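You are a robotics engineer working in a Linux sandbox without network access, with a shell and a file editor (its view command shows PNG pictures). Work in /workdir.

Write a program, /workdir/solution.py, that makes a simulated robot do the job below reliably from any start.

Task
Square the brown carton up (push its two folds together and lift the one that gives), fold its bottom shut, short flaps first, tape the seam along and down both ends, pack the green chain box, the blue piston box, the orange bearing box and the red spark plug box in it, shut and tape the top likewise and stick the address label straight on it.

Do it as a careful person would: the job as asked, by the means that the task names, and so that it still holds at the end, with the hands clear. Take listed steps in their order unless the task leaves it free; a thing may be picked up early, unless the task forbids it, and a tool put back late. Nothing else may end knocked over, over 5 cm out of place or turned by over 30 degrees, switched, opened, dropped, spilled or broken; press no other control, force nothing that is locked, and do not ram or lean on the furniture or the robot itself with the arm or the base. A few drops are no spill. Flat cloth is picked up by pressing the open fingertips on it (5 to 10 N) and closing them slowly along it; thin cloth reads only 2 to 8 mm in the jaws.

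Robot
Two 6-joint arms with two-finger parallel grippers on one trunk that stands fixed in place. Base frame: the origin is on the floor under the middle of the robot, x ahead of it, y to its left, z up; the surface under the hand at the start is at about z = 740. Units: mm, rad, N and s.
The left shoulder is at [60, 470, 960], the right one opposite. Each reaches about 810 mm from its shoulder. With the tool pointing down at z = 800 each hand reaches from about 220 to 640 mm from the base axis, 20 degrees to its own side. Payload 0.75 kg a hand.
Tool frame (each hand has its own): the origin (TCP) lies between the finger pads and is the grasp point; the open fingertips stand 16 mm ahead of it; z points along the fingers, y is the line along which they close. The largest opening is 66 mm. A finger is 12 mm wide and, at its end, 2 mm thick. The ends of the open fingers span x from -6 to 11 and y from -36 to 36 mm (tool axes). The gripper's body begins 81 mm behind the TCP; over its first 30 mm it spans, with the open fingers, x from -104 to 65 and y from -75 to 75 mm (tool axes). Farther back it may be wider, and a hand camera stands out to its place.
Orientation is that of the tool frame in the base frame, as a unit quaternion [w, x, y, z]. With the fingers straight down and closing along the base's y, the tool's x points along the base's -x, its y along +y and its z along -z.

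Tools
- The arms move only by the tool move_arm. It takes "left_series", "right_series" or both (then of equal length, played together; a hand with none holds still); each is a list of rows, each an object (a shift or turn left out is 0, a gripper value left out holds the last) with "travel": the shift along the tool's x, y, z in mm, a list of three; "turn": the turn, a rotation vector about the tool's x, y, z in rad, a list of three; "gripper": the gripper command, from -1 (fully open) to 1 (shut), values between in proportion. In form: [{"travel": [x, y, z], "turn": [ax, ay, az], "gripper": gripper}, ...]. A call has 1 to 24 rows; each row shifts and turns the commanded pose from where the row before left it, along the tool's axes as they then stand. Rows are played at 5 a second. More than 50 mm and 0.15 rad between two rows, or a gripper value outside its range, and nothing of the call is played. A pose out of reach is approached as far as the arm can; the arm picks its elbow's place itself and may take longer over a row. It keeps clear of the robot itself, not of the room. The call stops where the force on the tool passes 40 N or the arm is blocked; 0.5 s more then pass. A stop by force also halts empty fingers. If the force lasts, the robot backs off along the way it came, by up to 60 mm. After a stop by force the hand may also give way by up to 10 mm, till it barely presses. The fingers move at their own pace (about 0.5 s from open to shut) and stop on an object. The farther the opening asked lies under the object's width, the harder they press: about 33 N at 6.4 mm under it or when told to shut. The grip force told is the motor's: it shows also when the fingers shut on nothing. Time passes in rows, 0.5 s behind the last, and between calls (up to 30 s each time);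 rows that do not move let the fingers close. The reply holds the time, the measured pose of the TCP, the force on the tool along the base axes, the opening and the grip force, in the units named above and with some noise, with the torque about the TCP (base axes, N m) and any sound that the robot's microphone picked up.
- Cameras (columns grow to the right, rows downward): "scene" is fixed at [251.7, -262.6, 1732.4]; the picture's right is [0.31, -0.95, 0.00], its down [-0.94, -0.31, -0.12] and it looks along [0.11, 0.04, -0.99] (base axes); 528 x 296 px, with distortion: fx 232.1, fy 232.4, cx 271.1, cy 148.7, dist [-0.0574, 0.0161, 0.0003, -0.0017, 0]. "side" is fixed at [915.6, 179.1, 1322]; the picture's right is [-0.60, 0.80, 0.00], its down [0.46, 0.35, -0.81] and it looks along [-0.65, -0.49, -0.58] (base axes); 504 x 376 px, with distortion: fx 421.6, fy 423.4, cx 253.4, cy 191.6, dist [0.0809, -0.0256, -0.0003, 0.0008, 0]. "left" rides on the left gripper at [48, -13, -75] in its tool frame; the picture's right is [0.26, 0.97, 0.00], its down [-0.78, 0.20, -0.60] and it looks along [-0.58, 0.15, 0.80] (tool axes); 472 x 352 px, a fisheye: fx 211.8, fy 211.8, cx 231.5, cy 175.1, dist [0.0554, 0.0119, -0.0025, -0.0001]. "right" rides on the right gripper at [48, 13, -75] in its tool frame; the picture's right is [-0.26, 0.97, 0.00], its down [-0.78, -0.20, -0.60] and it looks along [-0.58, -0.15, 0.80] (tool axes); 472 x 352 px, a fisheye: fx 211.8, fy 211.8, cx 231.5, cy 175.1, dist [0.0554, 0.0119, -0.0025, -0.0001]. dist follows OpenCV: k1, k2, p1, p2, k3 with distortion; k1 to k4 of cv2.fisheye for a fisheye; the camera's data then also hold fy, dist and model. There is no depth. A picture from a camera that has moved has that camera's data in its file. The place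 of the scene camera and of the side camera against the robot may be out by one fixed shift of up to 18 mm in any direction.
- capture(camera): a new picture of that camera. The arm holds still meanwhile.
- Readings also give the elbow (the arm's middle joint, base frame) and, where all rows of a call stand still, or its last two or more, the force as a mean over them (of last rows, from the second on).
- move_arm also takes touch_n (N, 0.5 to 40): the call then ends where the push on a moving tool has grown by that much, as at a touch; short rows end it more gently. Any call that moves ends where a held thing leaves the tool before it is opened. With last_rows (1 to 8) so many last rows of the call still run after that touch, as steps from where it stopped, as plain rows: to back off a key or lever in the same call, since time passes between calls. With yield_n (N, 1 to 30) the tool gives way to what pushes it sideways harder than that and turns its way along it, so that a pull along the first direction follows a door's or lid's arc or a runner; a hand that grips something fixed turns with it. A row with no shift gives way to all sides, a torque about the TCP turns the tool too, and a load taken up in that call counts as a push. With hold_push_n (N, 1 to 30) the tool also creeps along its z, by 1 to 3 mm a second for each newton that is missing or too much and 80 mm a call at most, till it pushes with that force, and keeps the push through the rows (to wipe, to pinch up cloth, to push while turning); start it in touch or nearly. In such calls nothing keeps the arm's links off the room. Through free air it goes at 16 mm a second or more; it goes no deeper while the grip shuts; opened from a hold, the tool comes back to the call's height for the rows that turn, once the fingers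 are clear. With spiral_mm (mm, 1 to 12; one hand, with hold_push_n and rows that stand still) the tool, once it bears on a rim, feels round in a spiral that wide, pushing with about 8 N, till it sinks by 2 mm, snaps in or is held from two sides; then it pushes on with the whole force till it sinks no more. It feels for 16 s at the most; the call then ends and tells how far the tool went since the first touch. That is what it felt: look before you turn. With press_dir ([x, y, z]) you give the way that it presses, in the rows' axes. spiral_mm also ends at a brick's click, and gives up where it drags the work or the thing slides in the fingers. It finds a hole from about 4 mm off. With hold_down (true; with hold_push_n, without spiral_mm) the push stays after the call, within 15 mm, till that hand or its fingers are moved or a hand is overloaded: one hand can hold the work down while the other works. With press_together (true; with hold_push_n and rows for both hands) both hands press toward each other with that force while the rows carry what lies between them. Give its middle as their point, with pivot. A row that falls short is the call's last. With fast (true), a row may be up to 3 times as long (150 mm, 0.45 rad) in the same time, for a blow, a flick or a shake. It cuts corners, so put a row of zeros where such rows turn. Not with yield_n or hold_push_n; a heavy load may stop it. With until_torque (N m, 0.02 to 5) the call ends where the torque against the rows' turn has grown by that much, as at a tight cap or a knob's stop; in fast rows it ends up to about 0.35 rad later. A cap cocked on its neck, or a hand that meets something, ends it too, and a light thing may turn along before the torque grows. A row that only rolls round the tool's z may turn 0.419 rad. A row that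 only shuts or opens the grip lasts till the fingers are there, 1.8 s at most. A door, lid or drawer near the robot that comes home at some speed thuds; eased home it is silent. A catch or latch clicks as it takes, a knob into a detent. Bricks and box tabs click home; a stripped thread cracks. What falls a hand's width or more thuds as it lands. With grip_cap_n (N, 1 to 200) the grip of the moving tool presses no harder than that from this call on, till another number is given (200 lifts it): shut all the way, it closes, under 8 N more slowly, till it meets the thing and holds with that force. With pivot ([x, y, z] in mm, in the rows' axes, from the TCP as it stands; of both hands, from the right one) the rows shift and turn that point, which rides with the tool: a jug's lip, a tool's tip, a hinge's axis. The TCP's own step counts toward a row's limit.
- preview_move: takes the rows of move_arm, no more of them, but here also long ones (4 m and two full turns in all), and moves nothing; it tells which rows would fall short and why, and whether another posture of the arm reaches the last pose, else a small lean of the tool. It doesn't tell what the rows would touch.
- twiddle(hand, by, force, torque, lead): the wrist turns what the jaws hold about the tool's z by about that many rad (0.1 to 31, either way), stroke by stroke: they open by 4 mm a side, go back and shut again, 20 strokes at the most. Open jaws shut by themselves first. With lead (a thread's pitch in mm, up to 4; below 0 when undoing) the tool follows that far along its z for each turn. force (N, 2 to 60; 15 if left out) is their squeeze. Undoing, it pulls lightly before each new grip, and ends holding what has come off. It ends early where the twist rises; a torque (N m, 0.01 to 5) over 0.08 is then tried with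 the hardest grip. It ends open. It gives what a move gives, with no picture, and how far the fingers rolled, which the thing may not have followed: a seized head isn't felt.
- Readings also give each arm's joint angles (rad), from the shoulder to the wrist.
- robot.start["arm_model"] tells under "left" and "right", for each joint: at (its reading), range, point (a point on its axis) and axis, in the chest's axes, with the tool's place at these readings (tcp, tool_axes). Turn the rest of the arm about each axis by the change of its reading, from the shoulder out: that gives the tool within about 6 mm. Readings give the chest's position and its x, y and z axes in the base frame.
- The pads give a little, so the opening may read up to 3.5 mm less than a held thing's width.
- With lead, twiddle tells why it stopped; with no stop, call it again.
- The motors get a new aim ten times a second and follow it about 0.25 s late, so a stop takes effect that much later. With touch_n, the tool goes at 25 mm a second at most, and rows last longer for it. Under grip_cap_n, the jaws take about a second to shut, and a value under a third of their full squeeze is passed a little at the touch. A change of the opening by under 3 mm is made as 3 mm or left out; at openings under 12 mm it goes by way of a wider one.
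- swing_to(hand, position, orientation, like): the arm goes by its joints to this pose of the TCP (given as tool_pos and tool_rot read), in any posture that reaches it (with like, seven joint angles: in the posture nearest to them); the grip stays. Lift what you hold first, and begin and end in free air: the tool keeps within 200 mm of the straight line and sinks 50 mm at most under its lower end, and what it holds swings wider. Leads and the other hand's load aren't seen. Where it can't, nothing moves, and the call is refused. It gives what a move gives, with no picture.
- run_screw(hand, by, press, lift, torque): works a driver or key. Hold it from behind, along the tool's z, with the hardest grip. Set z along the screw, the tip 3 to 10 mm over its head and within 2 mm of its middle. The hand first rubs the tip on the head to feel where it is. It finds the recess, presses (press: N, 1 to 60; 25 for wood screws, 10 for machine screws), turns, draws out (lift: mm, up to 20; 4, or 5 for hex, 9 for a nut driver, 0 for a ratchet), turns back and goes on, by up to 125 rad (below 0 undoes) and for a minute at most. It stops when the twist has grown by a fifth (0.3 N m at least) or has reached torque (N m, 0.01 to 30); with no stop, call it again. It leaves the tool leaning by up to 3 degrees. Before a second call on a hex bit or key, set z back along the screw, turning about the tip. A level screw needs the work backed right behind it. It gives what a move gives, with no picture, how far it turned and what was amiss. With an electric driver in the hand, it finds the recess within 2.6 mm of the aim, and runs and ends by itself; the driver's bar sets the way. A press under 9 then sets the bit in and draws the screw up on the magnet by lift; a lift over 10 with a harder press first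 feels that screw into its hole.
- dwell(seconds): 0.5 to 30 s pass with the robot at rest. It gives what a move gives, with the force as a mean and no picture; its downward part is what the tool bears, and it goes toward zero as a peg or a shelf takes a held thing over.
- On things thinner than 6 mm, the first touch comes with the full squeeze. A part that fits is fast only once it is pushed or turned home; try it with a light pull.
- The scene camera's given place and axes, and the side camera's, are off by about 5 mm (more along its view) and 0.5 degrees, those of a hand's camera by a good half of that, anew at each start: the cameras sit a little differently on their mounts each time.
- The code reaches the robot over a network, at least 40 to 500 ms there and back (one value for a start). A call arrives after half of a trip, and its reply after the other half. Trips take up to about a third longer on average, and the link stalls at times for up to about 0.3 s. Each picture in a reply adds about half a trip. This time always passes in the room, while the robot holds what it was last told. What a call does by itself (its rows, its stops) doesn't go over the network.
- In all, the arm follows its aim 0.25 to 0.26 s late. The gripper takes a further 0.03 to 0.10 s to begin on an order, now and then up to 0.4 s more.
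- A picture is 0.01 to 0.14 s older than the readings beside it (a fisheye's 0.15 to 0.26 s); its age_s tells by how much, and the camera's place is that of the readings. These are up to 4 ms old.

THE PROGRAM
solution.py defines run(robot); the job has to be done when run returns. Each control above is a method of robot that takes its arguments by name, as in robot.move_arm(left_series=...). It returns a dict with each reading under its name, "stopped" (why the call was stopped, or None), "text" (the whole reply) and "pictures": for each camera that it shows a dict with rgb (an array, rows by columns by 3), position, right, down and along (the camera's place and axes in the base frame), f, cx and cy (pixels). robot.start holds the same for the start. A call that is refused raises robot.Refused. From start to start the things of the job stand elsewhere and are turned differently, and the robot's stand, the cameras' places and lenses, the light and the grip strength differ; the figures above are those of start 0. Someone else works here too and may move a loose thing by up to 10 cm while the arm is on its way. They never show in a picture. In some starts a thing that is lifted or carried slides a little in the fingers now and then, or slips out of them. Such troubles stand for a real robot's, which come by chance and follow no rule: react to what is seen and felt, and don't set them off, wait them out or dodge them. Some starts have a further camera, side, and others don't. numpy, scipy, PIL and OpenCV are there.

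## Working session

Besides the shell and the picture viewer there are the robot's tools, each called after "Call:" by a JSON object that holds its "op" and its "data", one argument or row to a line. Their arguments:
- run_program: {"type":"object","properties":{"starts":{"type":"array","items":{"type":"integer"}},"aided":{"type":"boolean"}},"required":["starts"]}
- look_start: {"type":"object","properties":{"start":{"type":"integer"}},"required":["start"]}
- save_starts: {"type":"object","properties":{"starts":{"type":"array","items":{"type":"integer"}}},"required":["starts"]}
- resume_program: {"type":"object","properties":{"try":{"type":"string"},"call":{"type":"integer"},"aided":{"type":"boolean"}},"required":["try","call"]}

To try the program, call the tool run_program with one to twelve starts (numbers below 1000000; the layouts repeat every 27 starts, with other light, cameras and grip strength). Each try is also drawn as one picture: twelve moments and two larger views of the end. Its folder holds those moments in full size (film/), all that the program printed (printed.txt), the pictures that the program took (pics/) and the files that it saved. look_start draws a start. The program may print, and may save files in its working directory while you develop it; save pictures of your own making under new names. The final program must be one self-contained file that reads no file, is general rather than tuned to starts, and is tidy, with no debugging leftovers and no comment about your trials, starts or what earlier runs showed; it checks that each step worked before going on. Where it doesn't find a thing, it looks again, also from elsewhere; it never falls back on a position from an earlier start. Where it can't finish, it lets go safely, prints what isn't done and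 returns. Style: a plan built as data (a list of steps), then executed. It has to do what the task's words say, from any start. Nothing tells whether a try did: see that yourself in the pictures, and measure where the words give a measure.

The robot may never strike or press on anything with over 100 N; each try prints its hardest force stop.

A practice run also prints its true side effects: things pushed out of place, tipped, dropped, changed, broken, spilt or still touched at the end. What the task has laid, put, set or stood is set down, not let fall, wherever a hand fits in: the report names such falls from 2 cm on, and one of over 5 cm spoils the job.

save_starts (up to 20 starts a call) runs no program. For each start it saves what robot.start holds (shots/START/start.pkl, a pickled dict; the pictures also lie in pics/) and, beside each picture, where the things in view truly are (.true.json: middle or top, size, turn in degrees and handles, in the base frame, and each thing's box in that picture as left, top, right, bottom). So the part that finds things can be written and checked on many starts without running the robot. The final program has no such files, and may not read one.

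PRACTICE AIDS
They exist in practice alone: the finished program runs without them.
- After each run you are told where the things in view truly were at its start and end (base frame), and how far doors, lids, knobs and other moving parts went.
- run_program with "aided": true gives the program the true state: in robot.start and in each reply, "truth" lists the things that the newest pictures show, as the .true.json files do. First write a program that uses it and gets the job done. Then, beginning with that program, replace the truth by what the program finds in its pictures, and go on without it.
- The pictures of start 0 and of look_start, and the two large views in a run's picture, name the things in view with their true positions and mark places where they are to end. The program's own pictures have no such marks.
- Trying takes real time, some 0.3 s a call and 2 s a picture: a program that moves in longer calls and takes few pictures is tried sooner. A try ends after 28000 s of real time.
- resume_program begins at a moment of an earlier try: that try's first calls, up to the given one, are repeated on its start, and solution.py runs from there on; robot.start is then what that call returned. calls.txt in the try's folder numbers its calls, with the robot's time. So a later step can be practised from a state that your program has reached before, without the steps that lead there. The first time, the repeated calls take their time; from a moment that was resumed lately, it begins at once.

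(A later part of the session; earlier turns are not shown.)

```bash
cd /workdir; cat dev/src/8_plan.py dev/harness.py; ls runs | tail -20
```

```text
# ---------------------------------------------------------------- the plan

# After a mishap in a step, the work is taken up again so many steps back. If a step fails for good, the work
# ends there, unless the later steps can do without it.
Step = namedtuple("Step", "what action arguments back vital", defaults=[(), 0, True])
TRIES = 4
ASIDE = (-25, -150, 0)


def closing(side):
    return [Step("set the carton at the work place to shut its " + side, carry_to_station),
            Step("spread the %s long flaps" % side, spread_long_flaps, back=1),
            Step("fold the %s short flaps" % side, fold_short_flaps, back=2),
            Step("fold the %s long flaps" % side, fold_long_flaps),
            Step("have the carton in place to tape its " + side, carry_to_station),
            Step("take the tape gun for the " + side, take_gun),
            Step("tape the %s seam" % side, tape_seam, back=2),
            Step("put the tape gun back after the " + side, return_gun, vital=False),
            Step("inspect the %s tape" % side, inspect_tape, back=4, vital=False)]


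PLAN = [Step("find the things", survey),
        Step("clear a place to work", clear_station),
        Step("bring the flat carton within reach", position_carton, back=1),
        Step("square the carton up", square_up, back=1),
        Step("stand it on its top flaps", stand_up),
        Step("bend it past square", overfold_walls),
        *closing("bottom"),
        Step("turn the carton upright", turn_over),
        Step("set the upright carton at the work place", carry_to_station),
        Step("spread the long flaps for packing", spread_long_flaps, back=1),
        Step("push the carton aside", push_carton, [ASIDE]),
        Step("pack the orange bearing box", pack, ["orange bearing box", [0], 43, 13, 8]),
        Step("pack the blue piston box", pack, ["blue piston box", [180], -14, -6, 8]),
        Step("pack the green chain box", pack, ["green chain box", [90, 270], -3, 0, 50]),
        Step("pack the red spark plug box", pack, ["red spark plug box", [90, 270], -2, 0, 72]),
        Step("push the carton back", push_carton, [(0, 0, 0)], vital=False),
        *closing("top"),
        Step("take the address label", take_label),
        Step("stick the address label on", stick_label, back=1),
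        Step("inspect the address label", inspect_label, vital=False),
        Step("take the hands clear", clear_hands)]

RECOVERY = [Step("back off", withdraw),
            Step("put down what the hands hold", empty_hands),
            Step("find the carton again", refind_carton),
            Step("lay a fallen box flat", lay_flat)]


def attempt(bench, step):
    """Carries a step out, and tells whether it worked."""
    try:
        step.action(bench, *step.arguments)
    except (Trouble, bench.rig.robot.Refused) as trouble:
        print("Could not %s: %s." % (step.what, trouble))
        return False
    return True


def execute(bench, plan):
    """Works through the plan, and returns the steps that are left undone."""
    number, failures, skipped = 0, Counter(), []
    while number < len(plan):
        step, bench.retry, bench.coming = plan[number], failures[number], None
        if attempt(bench, step):
            number += 1
            continue
        failures[number] += 1
        recovered = any(all(attempt(bench, remedy) for remedy in RECOVERY) for _ in range(TRIES))
        if recovered and failures[number] < TRIES:
            number = max(0, number - step.back)
        elif step.vital or bench.held:
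            attempt(bench, plan[-1])
            break
        else:
            skipped.append(step)
            number += 1
    return skipped + plan[number:]


def run(robot):
    undone = execute(Bench(robot), PLAN)
    print("Not done: %s." % "; ".join(step.what for step in undone) if undone else "The carton is packed and labelled.")


# ================= development harness =================
import pickle, time, traceback, os, glob, copy
np.set_printoptions(suppress=True,linewidth=200)
class Spy:
    def __init__(s, robot):
        s.robot=robot; s.start=robot.start; s.Refused=robot.Refused; s.n=0; s.pics=[]; s.truth={}; s.fresh={}; s.clock=robot.start.get('clock',0)
        s.f=open('log.txt','w'); s.t0=time.time(); s.rig=None; s.rec=[]; s.see(robot.start); s.last=robot.start; s.step=''
    def see(s,r):
        t=r.get('truth')
        if t:
            t=t['things'] if isinstance(t,dict) else t
            s.fresh={x['name']:x for x in t}; s.truth.update(s.fresh)
    def log(s,*a): print(*[np.round(x,1) if isinstance(x,(np.ndarray,float)) else x for x in a],file=s.f,flush=True)
    def capture(s,camera):
        r=s.robot.capture(camera=camera); s.n+=1; s.see(r)
        s.pics.append(dict(cam=camera,name='#%d'%s.n,pic=r['pictures'][camera],q={a.name:a.reading.copy() for a in s.rig.arms},w={a.name:a.width for a in s.rig.arms},truth=dict(s.fresh),n=s.n,step=s.step))
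        return r
    def __getattr__(s,k):
        def call(**kw):
            r=getattr(s.robot,k)(**kw); s.n+=1; s.clock=r.get('clock',s.clock); s.last=r; return r
        return call
    def report(s,arms):
        r=s.last; extra=[l for l in r['text'].split('\n') if not any(k in l for k in ['_tool_','_wrist_force','_ft_torque','_grip_width','_finger_force','_joint angles','_elbow','chest ','clock','joints allow','_mean force','stops so far'])]
        o=['%s %s e%s%s w%.1f f%.0f'%(a.name[0].upper(),apply(a.at,16*Z).round().astype(int),a.miss.round().astype(int),' p%s'%a.push.round().astype(int) if a.push.any() else '',a.width,norm(r[a.name+'_wrist_force'])) for a in arms]
        s.rec+=[(a.name,a.order.copy(),a.reading.copy(),a.sense.copy(),a.push.copy(),a.aim-a.zero,s.n) for a in arms]
        s.log('#%d %.0fs'%(s.n,s.clock),*o,*[e[:160] for e in extra])
    def state(s,cam=None):
        if cam: s.capture(cam)
        t=s.truth; ab=lambda k:''.join(w[0] for w in k.split()[2:] if w!='flap').upper()
        o=['%s:%d'%(ab(k),v['now']) for k,v in sorted(s.fresh.items()) if 'now' in v]
        for k in ('brown carton','brown carton inside','red tape gun'):
            if k in s.fresh and (k!='red tape gun' or 'gun' in s.step or 'tape' in s.step): o.append('| %s %s y%s t%s'%(k.split()[-1],[int(x) for x in t[k].get('centre',t[k].get('top'))],t[k].get('yaw'),t[k].get('tilt')))
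        for k in list(BOXES)+['address label']:
            if k in s.fresh and k in s.step: o.append('| %s %s y%s t%s'%(k.split()[0],[int(x) for x in t[k]['centre']],t[k].get('yaw'),t[k].get('tilt')))
        s.log('   T#%d pic%d'%(s.n,len(s.pics)-1),*o)
    def dump(s,**kw): pickle.dump(dict(pics=s.pics,rec=s.rec,**kw),open('dump.pkl','wb'))
_send=Rig.send
def _spied(self,tracks,grips,options):
    try: _send(self,tracks,grips,options)
    finally: self.robot.report(list(tracks))
Rig.send=_spied
_anchor=Rig.anchor
def _anchored(self,arm):
    was=np.round(apart(arm.at,arm.goal),3).tolist(); _anchor(self,arm); self.robot.report([arm]); self.robot.log('   anchor',arm.name,str(was),'->',str(np.round(apart(arm.at,arm.goal),3).tolist()))
Rig.anchor=_anchored
TRUE={'tape gun':('red tape gun',0),'flat carton':('brown carton',0),'address label':('address label',90)}
SPY=[]
_find=Thing.find
def _found(self,views,reach=None,taken=()):
    ok=_find(self,views,reach,taken); s=SPY[0]; k,dy=TRUE.get(self.name,(self.name,0)); t=s.truth.get(k)
    e='' if not(ok and t) else 'err %s %.1f'%((self.place[:2]-t['centre'][:2]).round(1),wrap(self.turn-t['yaw']-dy,self.period or 360))
    if reach or not ok: s.log('   find',self.name,ok,'%.2f'%self.score,'' if not ok else '%s %.0f'%(self.place[:2].round(),self.turn),e)
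    return ok
Thing.find=_found
_likeliest=likeliest
def likeliest(views,cartons):
    t0=time.process_time(); fit=_likeliest(views,cartons); c=fit.carton; s=SPY[0]; e=''
    s.located.append((len(s.pics),len(views),[dict(vars(x)) for x in cartons],0,0))
    try:
        t=true_carton(s.truth,c); e='err %s %.1f sh%.0f fl%s'%((c.pose[:2,3]-t.pose[:2,3]).round(),wrap(bearing(c.along)-bearing(t.along),180),c.shear-t.shear,np.subtract(c.flaps,t.flaps).round().astype(int))
    except Exception: pass
    s.log('   locate %s y%.0f shear %.0f flaps %s k%.3f %.1fs'%(c.pose[:2,3].round(),bearing(c.along),c.shear,np.round(c.flaps).astype(int),fit.clarity,time.process_time()-t0),e)
    return fit

def roller_truth(spy,bench):
    spy.capture('scene'); g=spy.fresh.get('red tape gun'); w=spy.truth['brown carton']
    if not g: return spy.log('   gun unseen')
    arm=bench.right; G=arm.at@inverse(GUN_HANGING); c=np.array(g['centre']); h=np.array(g['handles'][0])
    def res(v):
        R=G[:3,:3]@Rotation.from_rotvec(v).as_matrix()
        return np.r_[h-c-R@[-93.5,-18,0],1.5*(np.degrees(np.arccos(abs(R[2,2])))-g['tilt']),v*12]
    v=least_squares(res,np.zeros(3)).x; R=G[:3,:3]@Rotation.from_rotvec(v).as_matrix()
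    C=bench.carton; yaw=bearing(C.along); yaw+=wrap(w['yaw']-yaw,180); F=on_table(*w['centre'][:2],yaw)
    F=F@pose((0,72*np.sign(apply(inverse(F),C.pose[:3,3])[1]),C.rim))
    f=lambda p:apply(inverse(F),p).round().astype(int)
    spy.log('      roller true',f(c+R@[141.5,-50.5,0]),'model',apply(inverse(C.pose@pose(C.rim*Z)),apply(arm.at,arm.load.nose)).round().astype(int),'aim',apply(inverse(C.pose@pose(C.rim*Z)),apply(arm.goal,arm.load.nose)).round().astype(int),'twist',np.degrees(v).round().astype(int),'carton',apply(inverse(C.pose),F[:3,3])[:2].round().astype(int),round(yaw-bearing(C.along)))
_move=Rig.move
def _traced(self,ways,*a,**k):
    _move(self,ways,*a,**k); spy=SPY[0]
    if TRACE and spy.step.startswith('tape') and self.right in ways and spy.truth: roller_truth(spy,spy.bench)
Rig.move=_traced
def tape_cover(views, carton):
    sides = np.arange(-40, 41, 2); out=[]
    for course,seeing in (([(-104, z) for z in range(0, -64, -4)],views[:1]), ([(x, 6) for x in range(-98, 99, 7)],views), ([(104, z) for z in range(0, -64, -4)],views[1:])):
        grid = np.array([[carton.point(x, y, z) for y in range(-16,17,2)] for x, z in course])
        c=np.max([sample(v.looks("orange"), v.project(grid)).mean(1) for v in seeing], 0)
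        out.append(''.join(str(min(9,int(10*k))) for k in c))
    print('   cover',out[0][::-1],out[1],out[2])
def _enc(b,v):
    if isinstance(v,Arm): return ('@arm',v.name)
    if isinstance(v,Thing): return ('@thing',v.name)
    if isinstance(v,Carton): return ('@carton',dict(vars(v)))
    if isinstance(v,Load): return ('@load',tuple(v))
    if isinstance(v,dict): return ('@dict',[(_enc(b,k),_enc(b,x)) for k,x in v.items()])
    if isinstance(v,list): return [_enc(b,x) for x in v]
    return v
def _carton(d):
    d=dict(d)
    if 'short' in d: d['flaps']=(d.pop('long'),d.pop('short'))*2
    return Carton(**d)
def true_carton(tr,g):
    w=tr['brown carton']; now=lambda k,d=None:tr.get('brown carton '+k,{}).get('now',d)
    shear=now('left wall',now('right wall')); shear=180-now('back wall',180-g.shear) if shear is None else shear
    if abs(g.pose[2,2])<0.5: return lying(on_table(*w['centre'][:2],w['yaw']),shear)
    up=w['centre'][2]<820; end=' top flap' if up else ' bottom flap'
    F=on_table(*w['centre'][:2],w['yaw'])
    if up: C=Carton(F@pose(-SHORT/2*heading(180-shear)),180-shear,ON_BOTTOM); names=['back','right','front','left']
    else: C=Carton(F@pose(SHORT/2*heading(shear)),shear,ON_FLAPS); names=['front','right','back','left']
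    if C.along@g.along<0: C=replace(C,pose=C.pose@pose(R=rz(180))); names=names[2:]+names[:2]
    return replace(C,flaps=tuple(now(n+end,a) for n,a in zip(names,g.flaps)))
def _things(b): return {t.name:t for t in (b.gun,b.label,b.flat,b.leaflet,*b.boxes.values())}
def _dec(b,v):
    if isinstance(v,list): return [_dec(b,x) for x in v]
    if isinstance(v,tuple) and v and isinstance(v[0],str):
        if v[0]=='@arm': return getattr(b,v[1])
        if v[0]=='@thing': return _things(b)[v[1]]
        if v[0]=='@carton': return _carton(v[1])
        if v[0]=='@load': return Load(*v[1])
        if v[0]=='@dict': return {_dec(b,k):_dec(b,x) for k,x in v[1]}
    return v
def snapshot(b):
    return dict(arms={a.name:{k:_enc(b,v) for k,v in vars(a).items()} for a in b.arms},things={k:t.pose for k,t in _things(b).items()},
        bench={k:_enc(b,v) for k,v in vars(b).items() if k not in ('rig','arms','left','right','move','slide','grip','gun','label','flat','leaflet','boxes') and not callable(v)})
def restore(b,d):
    for a in b.arms: vars(a).update({k:_dec(b,v) for k,v in d['arms'][a.name].items()})
    for k,t in _things(b).items(): t.pose=d['things'][k]
    vars(b).update({k:_dec(b,v) for k,v in d['bench'].items()})
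    if b.gun_place is None and b.gun in b.held.values(): b.gun_place=b.gun.pose
def key_of(r): return np.r_[r['clock'],r['left_joint angles'],r['right_joint angles']]
class Stop(Exception): pass
def print(*a,**k): __import__('builtins').print(*a,**(k or dict(file=SPY[0].f,flush=True)))
STOP=None; AGAIN=False; TRACE=False
def run(robot):
    spy=Spy(robot); SPY[:]=[spy]; spy.located=[]; first=0; snap=None; snaps=[]
    if robot.start['clock']>1:
        key=key_of(robot.start); c=[]
        for f in glob.glob('/workdir/runs/*/keys.pkl'):
            c+=[(np.abs((k-key)*np.r_[0.02,np.ones(14)]).max(),f,i) for i,k in enumerate(pickle.load(open(f,'rb')))]
        d,f,i=min(c); all_=pickle.load(open(f.replace('keys','snaps'),'rb')); snap=all_['snaps'][i]; spy.start=all_['start']
        spy.n=snap['n']; first=[s.what for s in PLAN].index(snap['done'])+1; spy.truth={**snap['truth'],**spy.truth}; spy.log('resumed',f,snap['done'],'%.4f'%d)
    start={k:v for k,v in spy.start.items()}
    bench=Bench(spy); spy.rig=bench.rig; spy.bench=bench
    if snap:
        restore(bench,snap['state'])
        if bench.held.get(bench.right) is bench.gun:
            held=inverse(GUN_HANGING); bench.right.load=Load(filling(bench.gun.solids(held)), 3.5, apply(held, (20, -5, 29)), apply(held, ROLLER))
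    def keep():
        pickle.dump(dict(start=start,snaps=snaps),open('snaps.pkl','wb')); pickle.dump([s['key'] for s in snaps],open('keys.pkl','wb'))
    def wrapped(step):
        def action(bench,*a):
            spy.step=step.what; spy.log('==',step.what,'(%.0f min)'%((time.time()-spy.t0)/60))
            try: step.action(bench,*a)
            except Exception as e:
                spy.log('!! TROUBLE',repr(e),[x.name+':'+x.line[:50] for x in traceback.extract_tb(e.__traceback__)][1:-1][:4]); spy.state('scene')
                if 'side' in start['pictures']: spy.capture('side')
                spy.bad=snapshot(bench)
                if not AGAIN or not isinstance(e,(Trouble,spy.Refused)): spy.log(traceback.format_exc()[-300:] if not isinstance(e,Trouble) else ''); raise Stop()
                raise
            spy.state('scene'); spy.dwell(seconds=0.5); snaps.append(dict(done=step.what,n=spy.n,key=key_of(spy.last),state=snapshot(bench),truth=dict(spy.truth))); keep()
            spy.log('   -> resume at',spy.n)
            if STOP and STOP in step.what: raise Stop()
        return step._replace(action=action)
    spy.bad=None
    try: execute(bench,[wrapped(s) for s in PLAN[first:]])
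    except Stop: pass
    except Exception: spy.log(traceback.format_exc()[-600:])
    spy.dump(start=start,located=spy.located,state=spy.bad or snapshot(bench))
076_start84
076_start87
076_start90
076_start94
076_start97
077_start94
078_start94
079_start81
080_start100
080_start101
080_start102
080_start103
080_start104
080_start105
080_start106
080_start107
080_start82
080_start87
080_start98
080_start99
```

```bash
cd /workdir; cat dev/src/3_view.py dev/src/4_things.py
```

```text
# ---------------------------------------------------------------- pictures

def camera_pose(picture):
    R = np.column_stack([picture["right"], picture["down"], picture["along"]])
    return pose(picture["position"], Rotation.from_matrix(R).as_matrix())


def sample(image, pixels):
    """The image's values at any array of pixel places; zero outside it."""
    flat = np.asarray(pixels, np.float32).reshape(-1, 2)
    padded = np.pad(flat, ((0, -len(flat) % 512), (0, 0))).reshape(-1, 512, 2)
    values = cv2.remap(image, padded, None, cv2.INTER_LINEAR).reshape(padded.shape[0] * 512, -1)
    return values[:len(flat)].reshape(pixels.shape[:-1] + image.shape[2:])


def disc(radius):
    return cv2.getStructuringElement(cv2.MORPH_ELLIPSE, (2 * radius + 1, 2 * radius + 1))


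def ramp(value, zero, one):
    return np.clip((value - zero) / (one - zero), 0, 1)


def level_grid(x, y, z, step):
    """The points of a level plane, x along the rows and y along the columns."""
    xs, ys = np.arange(*x, step), np.arange(*y, step)
    return np.stack(np.broadcast_arrays(xs[:, None], ys[None, :], float(z)), -1)


# What a pixel looks like, from the logs of its red and blue shares and its brightness against the table's.
LOOKS = {
    "foreign": lambda r, b, v: ramp(np.hypot(r, b), 0.05, 0.25),
    "green": lambda r, b, v: ramp(r, -0.24, -0.4) * ramp(b, 0.33, 0.24),
    "blue": lambda r, b, v: ramp(r, -0.26, -0.4) * ramp(b, 0.34, 0.46),
    "orange": lambda r, b, v: ramp(b, -0.04, -0.2),
    "red": lambda r, b, v: ramp(r, 0.1, 0.6) * ramp(b, -0.05, 0.08),
    "white": lambda r, b, v: ramp(np.hypot(r + 0.21, b - 0.3), 0.2, 0.1) * ramp(v, -0.2, 0.4),
    "grey": lambda r, b, v: ramp(np.hypot(r + 0.23, b - 0.35), 0.22, 0.12) * ramp(v, 0.15, -0.15),
    "ink": lambda r, b, v: ramp(cv2.morphologyEx(v, cv2.MORPH_BLACKHAT, disc(5)), 0.08, 0.5)
    * ramp(cv2.dilate(np.hypot(r, b), disc(4)), 0.3, 0.18),
    "crack": lambda r, b, v: ramp(cv2.morphologyEx(v, cv2.MORPH_BLACKHAT, disc(4)), 0, 0.5),
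    "shade": lambda r, b, v: 3 * np.dstack([r, b, v]),
}


FAINT = 0.1  # the step, per pixel, of an edge that counts half


class View:
    """A picture from a hand's fisheye camera. Its pose follows the arm's calibration."""

    def __init__(self, picture, arm, other):
        self.arm, self.reading = arm, arm.reading
        self.focal = np.array([picture["f"], picture["fy"]])
        self.centre = np.array([picture["cx"], picture["cy"]])
        self.lens = np.array(picture["dist"])
        logs = np.log(cv2.GaussianBlur(np.asarray(picture["rgb"], np.float32), (0, 0), 0.7) + 8)
        self.tones = np.dstack([logs[..., 0] - logs[..., 1], logs[..., 2] - logs[..., 1], logs.mean(2)])
        self.hiding = np.vstack([other.balls(other.reading + other.zero), moved(arm.at, arm.load.balls)])
        self.known = {}
        self.update()

    def update(self):
        """Works out the camera's pose, and which pixels show the room rather than the robot."""
        self.pose = self.arm.forward(self.reading + self.arm.zero) @ self.arm.mount
        self.eye = self.pose[:3, 3]
        free = np.pad(~self.arm.blind[3:-3, 3:-3], 3).astype(np.uint8)
        for ball in self.hiding:
            radius = (ball[3] + 6) / norm(ball[:3] - self.eye) * self.focal[0]
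            cv2.circle(free, tuple(int(c) for c in self.project(ball[:3]).clip(-999, 999)), int(radius), 0, -1)
        self.free = free * np.uint8(255)

    def looks(self, kind):
            channels = [np.ascontiguousarray(c) for c in np.moveaxis(self.tones - self.arm.table_tones, 2, 0)]
            self.known[kind] = LOOKS[kind](*channels).astype(np.float32)
        return self.known[kind]

    def ridges(self, kind, blur):
        """How much more edge there is at each pixel than round it: the xx, xy and yy parts of that tensor."""
        if (kind, blur) not in self.known:
            image, free = self.looks(kind), np.dstack([self.free == 255] * 3).astype(np.float32)
            x, y = (np.atleast_3d(cv2.Sobel(image, -1, *order)) / 8 for order in ((1, 0), (0, 1)))
            tensor = np.dstack([(x * x).sum(2), 2 * (x * y).sum(2), (y * y).sum(2)])
            tensor *= free / (tensor[..., :1] + tensor[..., 2:] + FAINT ** 2)
            near, wide = (cv2.GaussianBlur(tensor, (0, 0), s) / (cv2.GaussianBlur(free, (0, 0), s) + 1e-3)
                          for s in (blur, 3 * blur + 1))
            self.known[kind, blur] = (near - wide) * free
        return self.known[kind, blur]

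    def shows(self, pixels):
        return sample(self.free, pixels) == 255

    def project(self, points):
        Q = (points - self.eye) @ self.pose[:3, :3]
        r = np.hypot(Q[..., 0], Q[..., 1]) + 1e-9
        angle = np.minimum(np.arctan2(r, Q[..., 2]), 1.9)
        return Q[..., :2] * (angle * self.stretch(angle) / r)[..., None] * self.focal + self.centre

    def stretch(self, angle):
        k, a = self.lens, angle * angle
        return 1 + a * (k[0] + a * (k[1] + a * (k[2] + a * k[3])))

    def rays(self, pixels):
        """The directions of pixels, in the camera's frame."""
        m = (pixels - self.centre) / self.focal
        angle = r = norm(m) + 1e-9
        for _ in range(12):
            angle = r / self.stretch(angle)
        return np.concatenate([m * (np.sin(angle) / r)[..., None], np.cos(angle)[..., None]], -1)


def learn_camera(arm, views):
    """Learns which pixels the open hand covers, and the table's colour as this camera gives it."""
    views = [view for view in views if view.arm is arm]
    dark = [(view.tones[..., 2] < 4.55) & (norm(view.tones[..., :2]) < 0.25) for view in views]
    hand = cv2.morphologyEx(np.all(dark, 0).astype(np.uint8), cv2.MORPH_CLOSE, disc(4))
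    arm.blind = cv2.dilate(cv2.morphologyEx(hand, cv2.MORPH_OPEN, disc(1)), disc(3)) > 0
    tones = []
    for view in views:
        view.update()
        pixels = view.project(level_grid((370, 560), (-600, 300), TABLE, 8))
        tones.append(sample(view.tones, pixels)[view.shows(pixels)])
    arm.table_tones = np.median(np.vstack(tones), 0)


def from_above(views, kinds, grid):
    """How much each point of a grid looks like each kind; near views count most, unseen points not at all."""
    totals, weights = dict.fromkeys(kinds, 0), 0.01
    for view in views:
        pixels = view.project(grid)
        weight = view.shows(pixels) * (300 / norm(grid - view.eye)) ** 5
        weights = weights + weight
        for kind in totals:
            totals[kind] = totals[kind] + weight * sample(view.looks(kind), pixels)
    return {kind: (total / weights).astype(np.float32) for kind, total in totals.items()}


def spot(views, zones, height, x, y, turns, step=2.5, taken=()):
    """Where on the table a pattern fits best, and how well. A zone is (kind, weight, x range, y range)."""
    size = int(max(np.hypot(np.abs(xs).max(), np.abs(ys).max()) for _, _, xs, ys in zones) / step) + 1
    border = np.array([-size, size]) * step
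    grid = level_grid(x + border, y + border, TABLE + height, step)
    maps = from_above(views, [zone[0] for zone in zones], grid)
    grid = grid[size:-size, size:-size]
    barred = gaps(np.dstack([grid, np.zeros(grid.shape[:2])]), taken) < 5
    offsets = level_grid(border + [0, step / 2], border + [0, step / 2], 0, step)
    best = -np.inf, None
    for turn in turns:
        local, kernels = offsets @ rz(turn), dict.fromkeys(maps, 0)
        for kind, weight, *ranges in zones:
            inside = np.prod([ramp(np.minimum(local[..., i] - low, high - local[..., i]), -step / 2, step / 2)
                              for i, (low, high) in enumerate(ranges)], 0)
            kernels[kind] = kernels[kind] + weight * inside / inside.sum()
        score = sum(cv2.filter2D(maps[kind], -1, kernel.astype(np.float32)) for kind, kernel in kernels.items())
        score = score[size:-size, size:-size] - 9 * barred
        if score.max() > best[0]:
            best = score.max(), pose(grid.reshape(-1, 3)[score.argmax()] - height * Z, rz(turn))
    return best


def edges(solids, step=6):
    """Points along the edges of the solids, and the edges' directions. Card has no thickness here."""
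    points, directions = [], []
    for T, half in solids:
        half = np.where(half < 2.5, 0, half)
        for axis in np.flatnonzero(half):
            along, count = np.eye(3)[axis], int(2 * half[axis] / step) + 1
            line = np.outer(np.linspace(-1, 1, count + 2)[1:-1] * half[axis], along)
            for corner in {tuple(half * signs * (1 - along) + 0.0) for signs in product((-1, 1), repeat=3)}:
                points.append(apply(T, line + corner))
                directions.append(np.tile(T[:3, axis], (count, 1)))
    points, directions = np.vstack(points), np.vstack(directions)
    first = np.unique(np.round(points / 3), axis=0, return_index=True)[1]
    return points[first], directions[first]


def hidden(points, eye, solids):
    """Which points cannot be seen from the eye for the solids."""
    covered = np.zeros(len(points), bool)
    for T, half in solids:
        half, start = np.maximum(half - 2, 0.01), apply(inverse(T), points)
        way = unit(apply(inverse(T), eye) - start) + 1e-9
        a, b = (-half - start) / way, (half - start) / way
        covered |= np.minimum(np.maximum(a, b).min(1), norm(points - eye)) > np.maximum(np.minimum(a, b).max(1), 4)
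    return covered


class Outline:
    """The edges of something as the views should show them, to be tried at small shifts and turns."""

    def __init__(self, views, kind, lines, solids):
        self.kind, self.parts = kind, []
        points, directions = lines
        self.middle = points.mean(0)
        for view in views:
            pixels = view.project(points)
            seen = ~hidden(points, view.eye, solids)
            if seen.any():
                x, y = (view.project(points[seen] + directions[seen]) - pixels[seen]).T
                weights = np.column_stack([y * y, -x * y, x * x]) / np.hypot(x, y)[:, None] ** 1.5
                self.parts.append((view, points[seen], weights))
        self.length = sum(weights[view.shows(view.project(points)), ::2].sum() for view, points, weights in self.parts)

    def placings(self, trials):
        """The motions of trials, each a shift in x and y and a turn about the outline's middle."""
        T = np.tile(np.eye(4), (len(trials), 1, 1))
        T[:, :3, :3] = Rotation.from_rotvec(np.outer(np.radians(trials[:, 2]), Z)).as_matrix()
        T[:, :3, 3] = self.middle - T[:, :3, :3] @ self.middle + trials * [1, 1, 0]
        return T

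    def support(self, placings, blur):
        """How much edge the pictures show along the outline, for each of the placings."""
        total, placings = np.zeros(len(placings)), np.array(placings, np.float32)
        for view, points, weights in self.parts:
            pixels = view.project(points @ placings[:, :3, :3].transpose(0, 2, 1) + placings[:, None, :3, 3])
            total += np.tensordot(sample(view.ridges(self.kind, blur), pixels), weights)
        return total

    def peaks(self, reach, turn, step=6):
        """The best few trials, well apart, on a coarse grid."""
        shifts, turns = (np.linspace(-far, far, 2 * int(np.ceil(far / by)) + 1)
                         for far, by in ((reach, step), (turn, step / 1.5)))
        trials = np.array(list(product(shifts, shifts, turns)))
        scores = np.concatenate([self.support(self.placings(part), 0.58 * step)
                                 for part in np.array_split(trials, len(trials) // 300 + 1)])
        for _ in range(step // 2):
            peak = trials[scores.argmax()]
            scores[norm((trials - peak) * [1, 1, 1.5]) < 1.7 * step] = -np.inf
            yield peak

    def refined(self, trial):
        """The placing near a trial that has the most support, and that support."""
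        pattern = np.array(list(product((-1, 0, 1), repeat=3))) * [1, 1, 0.6]
        for step, blur in ((3.5, 2.2), (2, 2.2), (1.5, 1.4), (1, 1.4), (0.5, 1.4)):
            placings = self.placings(trial + pattern * step)
            scores = self.support(placings, blur)
            trial = trial + pattern[scores.argmax()] * step
        return placings[scores.argmax()], scores.max()

    def fit(self, trials):
        return max(map(self.refined, trials), key=lambda fit: fit[1])


# ---------------------------------------------------------------- calibration

SPREAD = np.r_[np.radians([1.0, 0.8, 1.0, 2.5, 1.8, 2.5]), [2] * 3, [0.005] * 3]


def landmarks(view):
    """Striking spots of a view as seen from above: their places on the table, rays and descriptors."""
    grid = level_grid((150, 850), (-700, 560), TABLE + 12, 1.5)
    pixels = view.project(grid)
    usable = view.shows(pixels) & (norm(grid - view.eye) < 560)
    grey = cv2.GaussianBlur(sample(view.tones, pixels)[..., 2], (0, 0), 0.5)
    grey = np.clip(grey * 110 - 360, 0, 255).astype(np.uint8)
    sift = cv2.SIFT_create(contrastThreshold=0.012, edgeThreshold=8)
    found = sift.detect(grey, cv2.erode(usable.astype(np.uint8), disc(4)))
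    upright = {k.pt: cv2.KeyPoint(*k.pt, k.size, 0, k.response, k.octave) for k in found if k.size < 24}
    if len(upright) < 3:
        return None
    spots, descriptors = sift.compute(grey, list(upright.values()))
    places = sample(grid.astype(np.float32), np.array([k.pt for k in spots]))
    return places, view.rays(view.project(places)), descriptors


class Calibration:
    """Finds the joints' zero errors and the cameras' mounts that make the rays to the same spots meet."""

    def __init__(self, arms, views):
        self.arms, self.views, self.mounts = arms, views, [arm.mount for arm in arms]
        self.errors = np.zeros(2 * len(SPREAD))
        marks, pairs = [landmarks(view) for view in views], []
        for i, j in combinations([i for i, mark in enumerate(marks) if mark], 2):
            (p, a, d), (q, b, e) = marks[i], marks[j]
            unlike = np.sqrt(np.maximum((d * d).sum(1)[:, None] + (e * e).sum(1) - 2 * d @ e.T, 0))
            unlike[norm(p[:, None] - q) > 90] = 500
            pairs += [(i, a[m], j, b[n]) for m, n in enumerate(unlike.argmin(1))
                      if unlike[m, n] < min(0.75 * np.partition(unlike[m], 1)[1], 300) and unlike[:, n].argmin() == m]
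        if len(pairs) < 60:
            raise Trouble("the pictures of the table have too little in common")
        self.pairs = [np.array(column) for column in zip(*pairs)]

    def meet(self, errors):
        """For each pair of rays: by how much they miss each other, where they meet, and their parallax."""
        for arm, mount, part in zip(self.arms, self.mounts, np.split(errors, 2)):
            arm.zero, arm.mount = (part * SPREAD)[:6], mount @ nudge((part * SPREAD)[6:])
        poses = np.array([view.arm.forward(view.reading + view.arm.zero) @ view.arm.mount for view in self.views])
        slopes, feet = [], []
        for numbers, rays in (self.pairs[:2], self.pairs[2:]):
            way = np.einsum("nab,nb->na", poses[numbers, :3, :3], rays)
            slopes.append(way / way[:, 2:])
            feet.append(poses[numbers, :3, 3] + slopes[-1] * (TABLE - poses[numbers, 2:3, 3]))
        parallax, gap = slopes[0] - slopes[1], feet[1] - feet[0]
        rise = (gap * parallax).sum(1) / ((parallax ** 2).sum(1) + 1e-4)
        return np.cross(unit(parallax), gap)[:, 2], feet[0] + slopes[0] * rise[:, None], norm(parallax)

    def refine(self, scales, tops=()):
        """Spots that lie on one of the tops, which are solids, must also come out at its height."""
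        for scale in scales:
            miss, points, lever = self.meet(self.errors)
            level, trust = np.full(len(miss), TABLE + 15), np.full(len(miss), scale / 60)
            for T, half in tops:
                on = (np.abs(apply(inverse(T), points) - half * Z) < [half[0], half[1], 6 * scale]).all(1)
                level[on], trust[on] = T[2, 3] + half[2], 0.7
            astray = (points[:, 2] - points[:, 2].clip(TABLE, TABLE + 80)) * lever
            weight = 1 / (1 + (miss ** 2 + astray ** 2) / (2 * scale) ** 2) / scale

            def residuals(errors):
                miss, points, lever = self.meet(errors)
                return np.r_[miss * weight, (points[:, 2] - level) * lever * weight * trust, errors]
            self.errors = least_squares(residuals, self.errors, max_nfev=6).x
        miss = self.meet(self.errors)[0]
        for view in self.views:
            view.update()
        if np.mean(np.abs(miss) < 3) < 0.45:
            raise Trouble("the pictures of the table do not agree")


# ---------------------------------------------------------------- the things on the table

ANYWHERE = (190, 700), (-660, 380)


@dataclass(eq=False)
class Thing:
    """A rigid thing. Its frame lies on what it stands on; parts are pairs of opposite corners."""
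    name: str
    parts: list
    zones: list
    height: float
    turns: np.ndarray
    least: float
    edged: str = None
    haunt: tuple = ANYWHERE
    period: int = 0
    pose: np.ndarray = None
    grasp: np.ndarray = None  # the pose, in its frame, of the tool that holds it

    def solids(self, T=None):
        return [solid(self.pose if T is None else T, *part) for part in self.parts]

    def lines(self, T):
        return edges(self.solids(T)[:1], 4)

    def find(self, views, reach=None, taken=()):
        """Looks for the thing, within reach of its last place if that is given; tells whether the views show it."""
        area = [(c - reach, c + reach) for c in self.place[:2]] if reach else self.haunt
        score, T = spot(views, self.zones, self.height, *area, self.turns, taken=taken)
        self.score=score
        if score < self.least:
            return False
        if self.edged:
            guesses = [T, self.pose] if reach else [T]
            outlines = [Outline(views, self.edged, self.lines(G), self.solids(G) + list(taken)) for G in guesses]
            fits = [outline.fit(outline.peaks(10, 8)) for outline in outlines]
            T = max([(contrast, placing @ G) for (placing, contrast), G in zip(fits, guesses)], key=lambda f: f[0])[1]
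        if reach and self.period:
            T = T @ pose(R=rz(self.period * round((self.turn - bearing(T[:3, 0])) / self.period)))
        self.pose = T
        return True

    @property
    def place(self):
        return self.pose[:3, 3]

    @property
    def turn(self):
        return bearing(self.pose[:3, 0])


def rim(kind, weight, x, y, gap, width):
    """Four zones round a rectangle with half sizes x and y."""
    near, far = np.array([x, y]) + gap, np.array([x, y]) + gap + width
    return [(kind, weight / 4, (near[0], far[0]), (-y, y)), (kind, weight / 4, (-far[0], -near[0]), (-y, y)),
            (kind, weight / 4, (-x, x), (near[1], far[1])), (kind, weight / 4, (-x, x), (-far[1], -near[1]))]


def small_box(name, length, width, height):
    x, y, colour = length / 2, width / 2, name.split()[0]
    zones = [(colour, 1.5, (-x, x), (-y, y)), ("foreign", 1, (-x, x), (-y, y)), ("grey", -1, (-x, x), (-y, y)),
             *rim(colour, -2, x, y, 6, 12), *rim("foreign", -1, x, y, 1, 10)]
    period = 90 if length == width else 180
    return Thing(name, [((-x, -y, 0), (x, y, height))], zones, height, np.arange(0, period, 6), 0.6, "foreign",
                 ((190, 700), (-300, 400)), period)


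class Gun(Thing):
    """The tape gun on its side: x runs from the handle to the roller."""

    def lines(self, T):
        angles = np.arange(0, 360, 8)
        hub = apply(T, [(35.3, 8.5, 58) + 32 * heading(a) for a in angles])
        points, directions = edges(self.solids(T)[:1], 4)
        return np.vstack([points, hub]), np.vstack([directions, [heading(a + 90) @ T[:3, :3].T for a in angles]])


def tape_gun():
    parts = [((-153, -28, 14), (-34, -8, 44)), ((-14, -41, 0), (85, 58, 58)), ((85, -62, 2), (153, -15, 56))]
    zones = [("red", 1, (-150, -38), (-28, -8)), ("red", -0.5, (-150, -45), (-48, -36)),
             ("red", -0.5, (-150, -45), (0, 12)), ("red", 1, (10, 60), (-16, 33)),
             ("orange", 0.3, (72, 88), (-12, 28)), ("orange", 0.3, (15, 55), (46, 60))]
    return Gun("tape gun", parts, zones, 52, np.arange(-60, 61, 4), 0.9, "red")


def address_label():
    """The label on its feeder: x runs from the overhanging end to the far end."""
    parts = [((-57, -38, 74.9), (57, 38, 75.1)), ((-33, -60, 0), (85, 60, 74))]
    zones = [("white", 1, (-57, 57), (-38, 38)), ("white", -0.5, (-80, -60), (-38, 38)),
             ("grey", 0.35, (-28, 80), (42, 58)), ("grey", 0.35, (-28, 80), (-58, -42)),
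             ("grey", 0.3, (61, 82), (-40, 40))]
    return Thing("address label", parts, zones, 75, np.arange(-60, 61, 4), 0.9, "white")


def stuck_label(height):
    zones = [("white", 1, (-57, 57), (-38, 38)), *rim("white", -1, 57, 38, 2, 10)]
    return Thing("stuck label", [], zones, height, np.arange(0, 180, 2), 0.4)


def flat_carton():
    """x runs from the fold that stays down to the one that gives; the bottom flaps are on the -y side."""
    zones = [("ink", 0.5, (37, 43), (52, 118)), ("ink", 0.5, (37, 43), (-118, -52)),
             ("ink", 0.15, (-95, 235), (47, 53)), ("ink", 0.15, (-95, 235), (-53, -47)),
             ("ink", 1, (62, 218), (-18, 0)), ("ink", -1, (-90, 28), (-40, 40)),
             ("ink", -0.5, (52, 230), (60, 112)), ("ink", -0.5, (52, 230), (-112, -60)),
             ("foreign", -0.5, (-95, 235), (-115, 115))]
    parts = [((-100, -120, 0), (240, 120, 11))]
    return Thing("flat carton", parts, zones, 11, np.arange(-180, 180, 3), 0.25, "shade")


class Poster(Thing):
    """The leaflet that leans back behind the work place; its frame is at its foot."""

    def solids(self, T=None):
        return [solid(self.pose @ pose(R=ry(18)), (0, -212, 0), (100, 212, 290))]


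def poster():
    zones = [("white", 1, (0, 25), (-205, 205)), ("white", -1, (-25, 0), (-205, 205)),
             ("white", -0.3, (0, 20), (220, 260)), ("white", -0.3, (0, 20), (-260, -220))]
    return Poster("leaflet", [], zones, 4, np.arange(-24, 25, 3), 0.25, haunt=((520, 800), (-350, 100)))


def table_edge(views):
    grid = level_grid((150, 460), (-560, 240), TABLE, 3)
    foreign = np.median(from_above(views, ["foreign"], grid)["foreign"], 1)
    return grid[np.argmax(np.cumsum(foreign - 0.5)), 0, 0]


def table_spots(views, edge):
    """Places where a box may be put down, if nothing of the job lies there; trays stand to the left."""
    grid = level_grid((max(edge + 40, 230), 620), (-340, 360), TABLE, 5)
    foreign = cv2.blur(from_above(views, ["foreign"], grid)["foreign"], (23, 23))
    return grid[::4, ::4][((grid[..., 1] < 190) | (foreign < 0.12))[::4, ::4]]


BOXES = {"green chain box": (90, 50, 22), "blue piston box": (54, 54, 42),
         "orange bearing box": (46, 46, 20), "red spark plug box": (85, 24, 24)}
```

```bash
cd /workdir; grep -n -A42 '== square the carton up' runs/080_start104/log.txt | head -90 | cut -c1-200; echo; grep -A16 '== square the carton up' runs/080_start99/log.txt | cut -c1-200
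```

```text
36:== square the carton up (19 min)
37-#38 116s L [435  24 774] e[-2  0 -5] w66.1 f18 R [ 547 -332  780] e[ 2 -1  1] w66.1 f12
38-#39 118s L [436  28 744] e[-1  3  6] p[ 0  0 -4] w65.2 f28 R [ 547 -332  743] e[ 1 -2  4] p[ 0  0 -4] w65.0 f20
39-#40 120s L [443  14 745] e[3 1 2] w66.1 f16 R [ 541 -320  744] e[-1 -1 -3] w66.1 f15
40-#41 121s L [443  15 744] e[3 1 2] w66.1 f15 R [ 540 -320  744] e[-2 -1 -5] w66.1 f16
41-#42 122s L [443  15 744] e[3 1 2] w66.1 f15 R [ 539 -320  746] e[-3 -1 -5] w66.1 f12
42-#43 124s L [443  14 744] e[2 0 2] p[  6 -18  -2] w66.1 f24 R [ 539 -319  747] e[-3  0 -4] p[-6 18  0] w66.1 f19
43-#44 130s L [443  15 744] e[2 1 1] p[  3 -11  -2] w66.1 f8 R [ 538 -307  830] e[  5 -18   1] p[-3 11  0] w66.1 f19
44-#45 133s L [442  14 744] e[1 1 2] p[  6 -18  -2] w66.1 f24 R [ 543 -317  750] e[0 2 0] p[-6 18  0] w66.1 f19
45-!! TROUBLE Trouble('the carton rose without opening') []
46-   T#46 pic19 BB:0 BT:0 BW:178 FB:0 FT:0 LB:0 LT:0 LW:2 RT:0 | carton [469, -85, 744] y-73.0 t1 | inside [427, -97, 816] y-73.0 tNone
47-Could not square the carton up: the carton rose without opening.
48-#48 136s L [442  15 744] e[0 0 0] w66.1 f17 R [ 542 -318  748] e[-1 -1 -2] w66.1 f6
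49-#49 137s L [442  15 744] e[0 0 0] w66.1 f15 R [ 541 -318  748] e[-1 -1 -3] w66.1 f12
50-#50 139s L [442  15 830] e[ 1  0 -4] w66.1 f7
51-#51 141s R [ 541 -318  838] e[-2 -1 -3] w66.1 f6
52-#52 146s L [ 319  331 1024] e[-1  1  0] w66.1 f8 R [ 319 -331 1025] e[-1 -1  1] w66.1 f8
53-== bring the flat carton within reach (20 min)
54-#53 150s L [427 -79 898] e[3 1 2] w66.1 f17 R [ 403 -199  896] e[-1  0  0] w66.1 f4
55-   find flat carton True 1.03 [472. -83.] -72 err [3.3 0.8] -0.4
56-   T#56 pic23 BB:0 BT:0 BW:178 FB:0 FT:0 LB:0 LT:0 LW:2 RT:0 | carton [469, -84, 742] y-72.0 t0 | inside [426, -98, 813] y-72.0 tNone
57-   -> resume at 57
58:== square the carton up (21 min)
59-#58 161s L [437  27 775] e[ 0  0 -4] w66.1 f16 R [ 549 -327  780] e[0 0 1] w66.1 f12
60-#59 162s L [437  28 775] e[ 0  1 -4] w66.1 f15 R [ 550 -327  779] e[0 0 1] w66.1 f13
61-#60 164s L [437  28 744] e[0 0 6] p[ 0  0 -4] w65.2 f26 R [ 549 -327  743] e[0 0 4] p[ 0  0 -4] w65.2 f15
62-#61 166s L [444  17 745] e[3 1 2] w66.1 f16 R [ 544 -316  744] e[-2  0 -3] w66.1 f12
63-#62 167s L [444  17 745] e[3 1 2] w66.1 f16 R [ 543 -316  744] e[-3 -1 -5] w66.1 f16
64-#63 168s L [444  17 745] e[3 1 2] w66.1 f14 R [ 543 -316  747] e[-2  0 -4] w66.1 f15
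65-#64 170s L [443  17 745] e[2 1 2] p[  6 -18  -2] w65.8 f25 R [ 542 -315  748] e[-4  1 -4] p[-6 18  0] w66.1 f23
66-#65 175s L [443  18 745] e[2 2 1] p[  4 -11  -2] w66.1 f17 R [ 543 -302  831] e[  6 -17   2] p[-4 11  0] w66.1 f19
67-#66 180s L [444  19 744] e[3 3 2] p[  6 -18  -2] w66.1 f28 R [ 546 -312  753] e[0 4 1] p[-6 18  0] w66.1 f17
68-!! TROUBLE Trouble('the carton rose without opening') []
69-   T#67 pic24 BB:0 BT:0 BW:178 FB:0 FT:0 LB:0 LT:0 LW:2 RT:0 | carton [471, -81, 745] y-72.0 t2 | inside [428, -93, 817] y-72.0 tNone
70-Could not square the carton up: the carton rose without opening.
71-#69 182s L [443  19 744] e[ 0  0 -1] w66.1 f9 R [ 546 -313  752] e[ 0 -1  0] w66.1 f5
72-#70 183s L [444  19 744] e[0 0 0] w66.1 f9 R [ 547 -313  752] e[ 1 -1  0] w66.1 f4
73-#71 185s L [444  21 830] e[ 0  1 -4] w66.1 f6
74-#72 187s R [ 545 -313  840] e[-1 -1 -3] w66.1 f5
75-#73 192s L [ 320  332 1024] e[0 2 0] w66.1 f9 R [ 318 -331 1025] e[-2 -1  1] w66.1 f10
76-== bring the flat carton within reach (22 min)
77-#74 196s L [427 -79 900] e[ 2 -1  3] w66.1 f15 R [ 405 -196  896] e[-1  0  0] w66.1 f4
78-   find flat carton True 1.02 [473. -80.] -72 err [2.  0.7] -0.1
79-   T#77 pic28 BB:0 BT:0 BW:178 FB:0 FT:0 LB:0 LT:0 LW:2 RT:0 | carton [471, -81, 742] y-72.0 t0 | inside [428, -95, 813] y-72.0 tNone
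80-   -> resume at 78
81:== square the carton up (22 min)
82-#79 207s L [437  31 774] e[ 0  1 -5] w66.1 f15 R [ 552 -322  781] e[0 2 2] w66.1 f13
83-#80 208s L [437  31 774] e[-1  1 -4] w66.1 f14 R [ 551 -322  780] e[0 2 1] w66.1 f14
84-#81 210s L [438  32 744] e[1 2 5] p[ 0  0 -4] w65.0 f30 R [ 550 -325  742] e[-1 -1  4] p[ 0  0 -4] w65.0 f19
85-#82 211s L [445  21 745] e[4 3 3] w66.1 f18 R [ 546 -312  744] e[-2  1 -2] w66.1 f14
86-#83 213s L [445  21 745] e[4 3 3] w66.1 f17 R [ 546 -312  744] e[-2  1 -3] w66.1 f14
87-#84 214s L [445  21 745] e[4 3 3] w66.1 f16 R [ 545 -312  743] e[-2  1 -4] w66.1 f15
88-#85 215s L [446  21 744] e[5 2 2] w66.1 f15 R [ 545 -313  745] e[-2  0 -4] w66.1 f15
89-#86 217s L [446  20 745] e[4 2 3] p[  6 -18  -2] w65.8 f30 R [ 543 -312  744] e[-4  1 -4] p[-6 18  0] w66.1 f21
90-#87 221s L [445  21 745] e[4 2 2] p[  4 -11  -2] w66.1 f14 R [ 544 -299  828] e[  6 -17   2] p[-4 11  0] w66.1 f19
91-#88 225s L [445  21 745] e[4 3 3] p[  6 -18  -2] w66.1 f26 R [ 548 -309  750] e[0 4 1] p[-6 18  0] w66.1 f18
92-!! TROUBLE Trouble('the carton rose without opening') []
93-   T#89 pic29 BB:0 BT:0 BW:178 FB:0 FT:0 LB:0 LT:0 LW:2 RT:0 | carton [472, -79, 745] y-72.0 t2 | inside [429, -91, 817] y-72.0 tNone
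94-Could not square the carton up: the carton rose without opening.
95-#91 227s L [447  23 744] e[ 2  1 -1] w66.1 f15 R [ 548 -310  749] e[ 0 -1 -1] w66.1 f9
96-#92 229s L [448  22 745] e[2 1 0] w66.1 f13 R [ 549 -310  750] e[ 1 -1  0] w66.1 f12
97-#93 230s L [448  23 830] e[ 2  2 -4] w66.1 f5
98-#94 232s R [ 546 -309  836] e[-2  0 -4] w66.1 f6
99-#95 237s L [ 320  331 1024] e[0 1 0] w66.1 f10 R [ 320 -330 1025] e[0 0 1] w66.1 f9
100-== bring the flat carton within reach (23 min)
101-#96 241s L [428 -76 898] e[2 0 2] w66.1 f16 R [ 407 -195  895] e[ 0 -1 -1] w66.1 f4
102-   find flat carton True 0.94 [475. -78.] -72 err [2.8 0.5] 0.5
103-   T#99 pic33 BB:0 BT:0 BW:178 FB:0 FT:0 LB:0 LT:0 LW:2 RT:0 | carton [472, -78, 742] y-72.0 t0 | inside [430, -92, 813] y-72.0 tNone
104-   -> resume at 100
105:== square the carton up (24 min)
106-#101 253s L [437  33 775] e[-1  1 -4] w66.1 f16 R [ 555 -320  780] e[-1  1  1] w66.1 f14
107-#102 254s L [437  33 775] e[-1  1 -4] w66.1 f15 R [ 555 -319  781] e[-1  1  2] w66.1 f12
108-#103 256s L [437  34 744] e[-1  2  5] p[ 0  0 -4] w65.0 f30 R [ 556 -321  743] e[ 0 -1  5] p[ 0  0 -4] w65.0 f21
109-#104 257s L [446  24 745] e[4 3 3] w66.1 f20 R [ 550 -308  744] e[-1  1 -3] w66.1 f15
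110-#105 258s L [446  24 744] e[4 3 2] w66.1 f19 R [ 548 -308  744] e[-4  1 -5] w66.1 f17
111-#106 259s L [446  24 744] e[4 3 2] w66.1 f18 R [ 548 -309  746] e[-4  0 -5] w66.1 f13
112-#107 262s L [445  24 744] e[3 3 2] p[  6 -18  -2] w65.8 f30 R [ 547 -308  746] e[-5  1 -5] p[-6 18  0] w66.1 f23
113-#108 266s L [445  23 745] e[3 2 2] p[  4 -11  -2] w66.1 f11 R [ 547 -295  829] e[  5 -17   0] p[-4 11  0] w66.1 f19
114-#109 270s L [445  24 744] e[3 3 1] p[  6 -18  -2] w66.1 f28 R [ 552 -305  752] e[0 4 0] p[-6 18  0] w66.1 f17
115-!! TROUBLE Trouble('the carton rose without opening') []
116-   T#110 pic34 BB:0 BT:0 BW:178 FB:0 FT:0 LB:0 LT:0 LW:2 RT:0 | carton [473, -76, 745] y-71.0 t1 | inside [430, -89, 817] y-71.0 tNone
117-Could not square the carton up: the carton rose without opening.
118-#112 272s L [447  23 745] e[2 0 1] w66.1 f16 R [ 553 -307  750] e[ 0 -2 -2] w66.1 f3
119-#113 273s L [447  24 744] e[2 0 0] w66.1 f16 R [ 553 -307  750] e[ 0 -2 -2] w66.1 f4
120-#114 275s L [446  25 828] e[ 1  2 -6] w66.1 f6
121-#115 277s R [ 552 -306  839] e[ 0 -1 -3] w66.1 f5
122-#116 282s L [ 320  332 1023] e[ 0  2 -1] w66.1 f9 R [ 320 -330 1023] e[ 0  0 -1] w66.1 f8
123-== take the hands clear (25 min)
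124-#117 284s L [ 320  332 1022] e[ 0  2 -2] w66.1 f4 R [ 319 -330 1024] e[-1  0  0] w66.1 f7
125-   T#118 pic36 BB:0 BT:0 BW:178 FB:0 LB:0 LW:2 RT:0 | carton [475, -76, 742] y-71.0 t0 | inside [432, -91, 813] y-71.0 tNone

== square the carton up (20 min)
#40 111s L [370 -83 783] e[ 0 -2  4] w66.0 f12 R [ 382 -451  778] e[0 0 0] w66.0 f8
#41 114s L [371 -82 748] e[ 0 -2 10] p[ 0  0 -4] w65.3 f29 R [ 383 -452  742] e[ 1 -1  3] p[ 0  0 -4] w66.0 f20
#42 116s L [374 -92 749] e[3 0 2] w66.0 f20 R [ 380 -439  743] e[-2  0 -2] w66.0 f9
#43 117s L [374 -92 748] e[3 1 2] w66.0 f20 R [ 380 -440  745] e[-2  0 -2] w66.0 f10
#44 120s L [370 -93 748] e[-1 -1  1] p[  1 -19  -2] w66.0 f23 R [ 380 -437  745] e[-2  2 -2] p[-1 19  0] w66.0 f18
#45 125s L [370 -92 748] e[-1  0  1] p[  0 -12  -2] w66.0 f6 R [ 384 -408  826] e[ 3 -1  2] p[ 0 12  0] w66.0 f13
#46 129s L [373 -93 752] e[2 0 4] p[ 0 -5 -1] w66.0 f5 R [ 382 -293  882] e[4 7 8] p[0 5 0] w66.0 f12
#47 133s L [373 -93 753] e[2 0 5] w66.0 f3 R [ 379 -389  872] e[-1  0 -2] w66.0 f5
#48 135s L [369 -55 805] e[-1 -2 -3] w66.0 f12 R [ 381 -419  922] e[ 0  1 -2] w66.0 f5
#49 139s L [ 306 -132  940] e[ 2  1 -4] w66.0 f6 R [ 271 -324  967] e[1 1 1] w66.0 f6
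   locate [ 497. -249.] y-89 shear 43 flaps [0 0 0 0] k0.168 2.5s err [ 1. -3.] -0.8 sh3 fl[0 0 0 0]
   T#52 pic20 BB:0 BT:0 BW:139 FB:0 LB:0 LT:0 LW:40 RB:0 RW:40 | carton [374, -195, 742] y-88.0 t0 | inside [330, -196, 813] y-88.0 tNone
   -> resume at 53
== stand it on its top flaps (21 min)
#54 152s L [ 322  327 1023] e[ 1 -1 -1] w66.0 f9 R [ 262 -308  889] e[ 0  0 -1] w66.0 f5
#55 153s L [ 320  329 1024] e[ 0 -1  0] w66.0 f9 R [ 262 -308  889] e[ 0  0 -1] w66.0 f4
```

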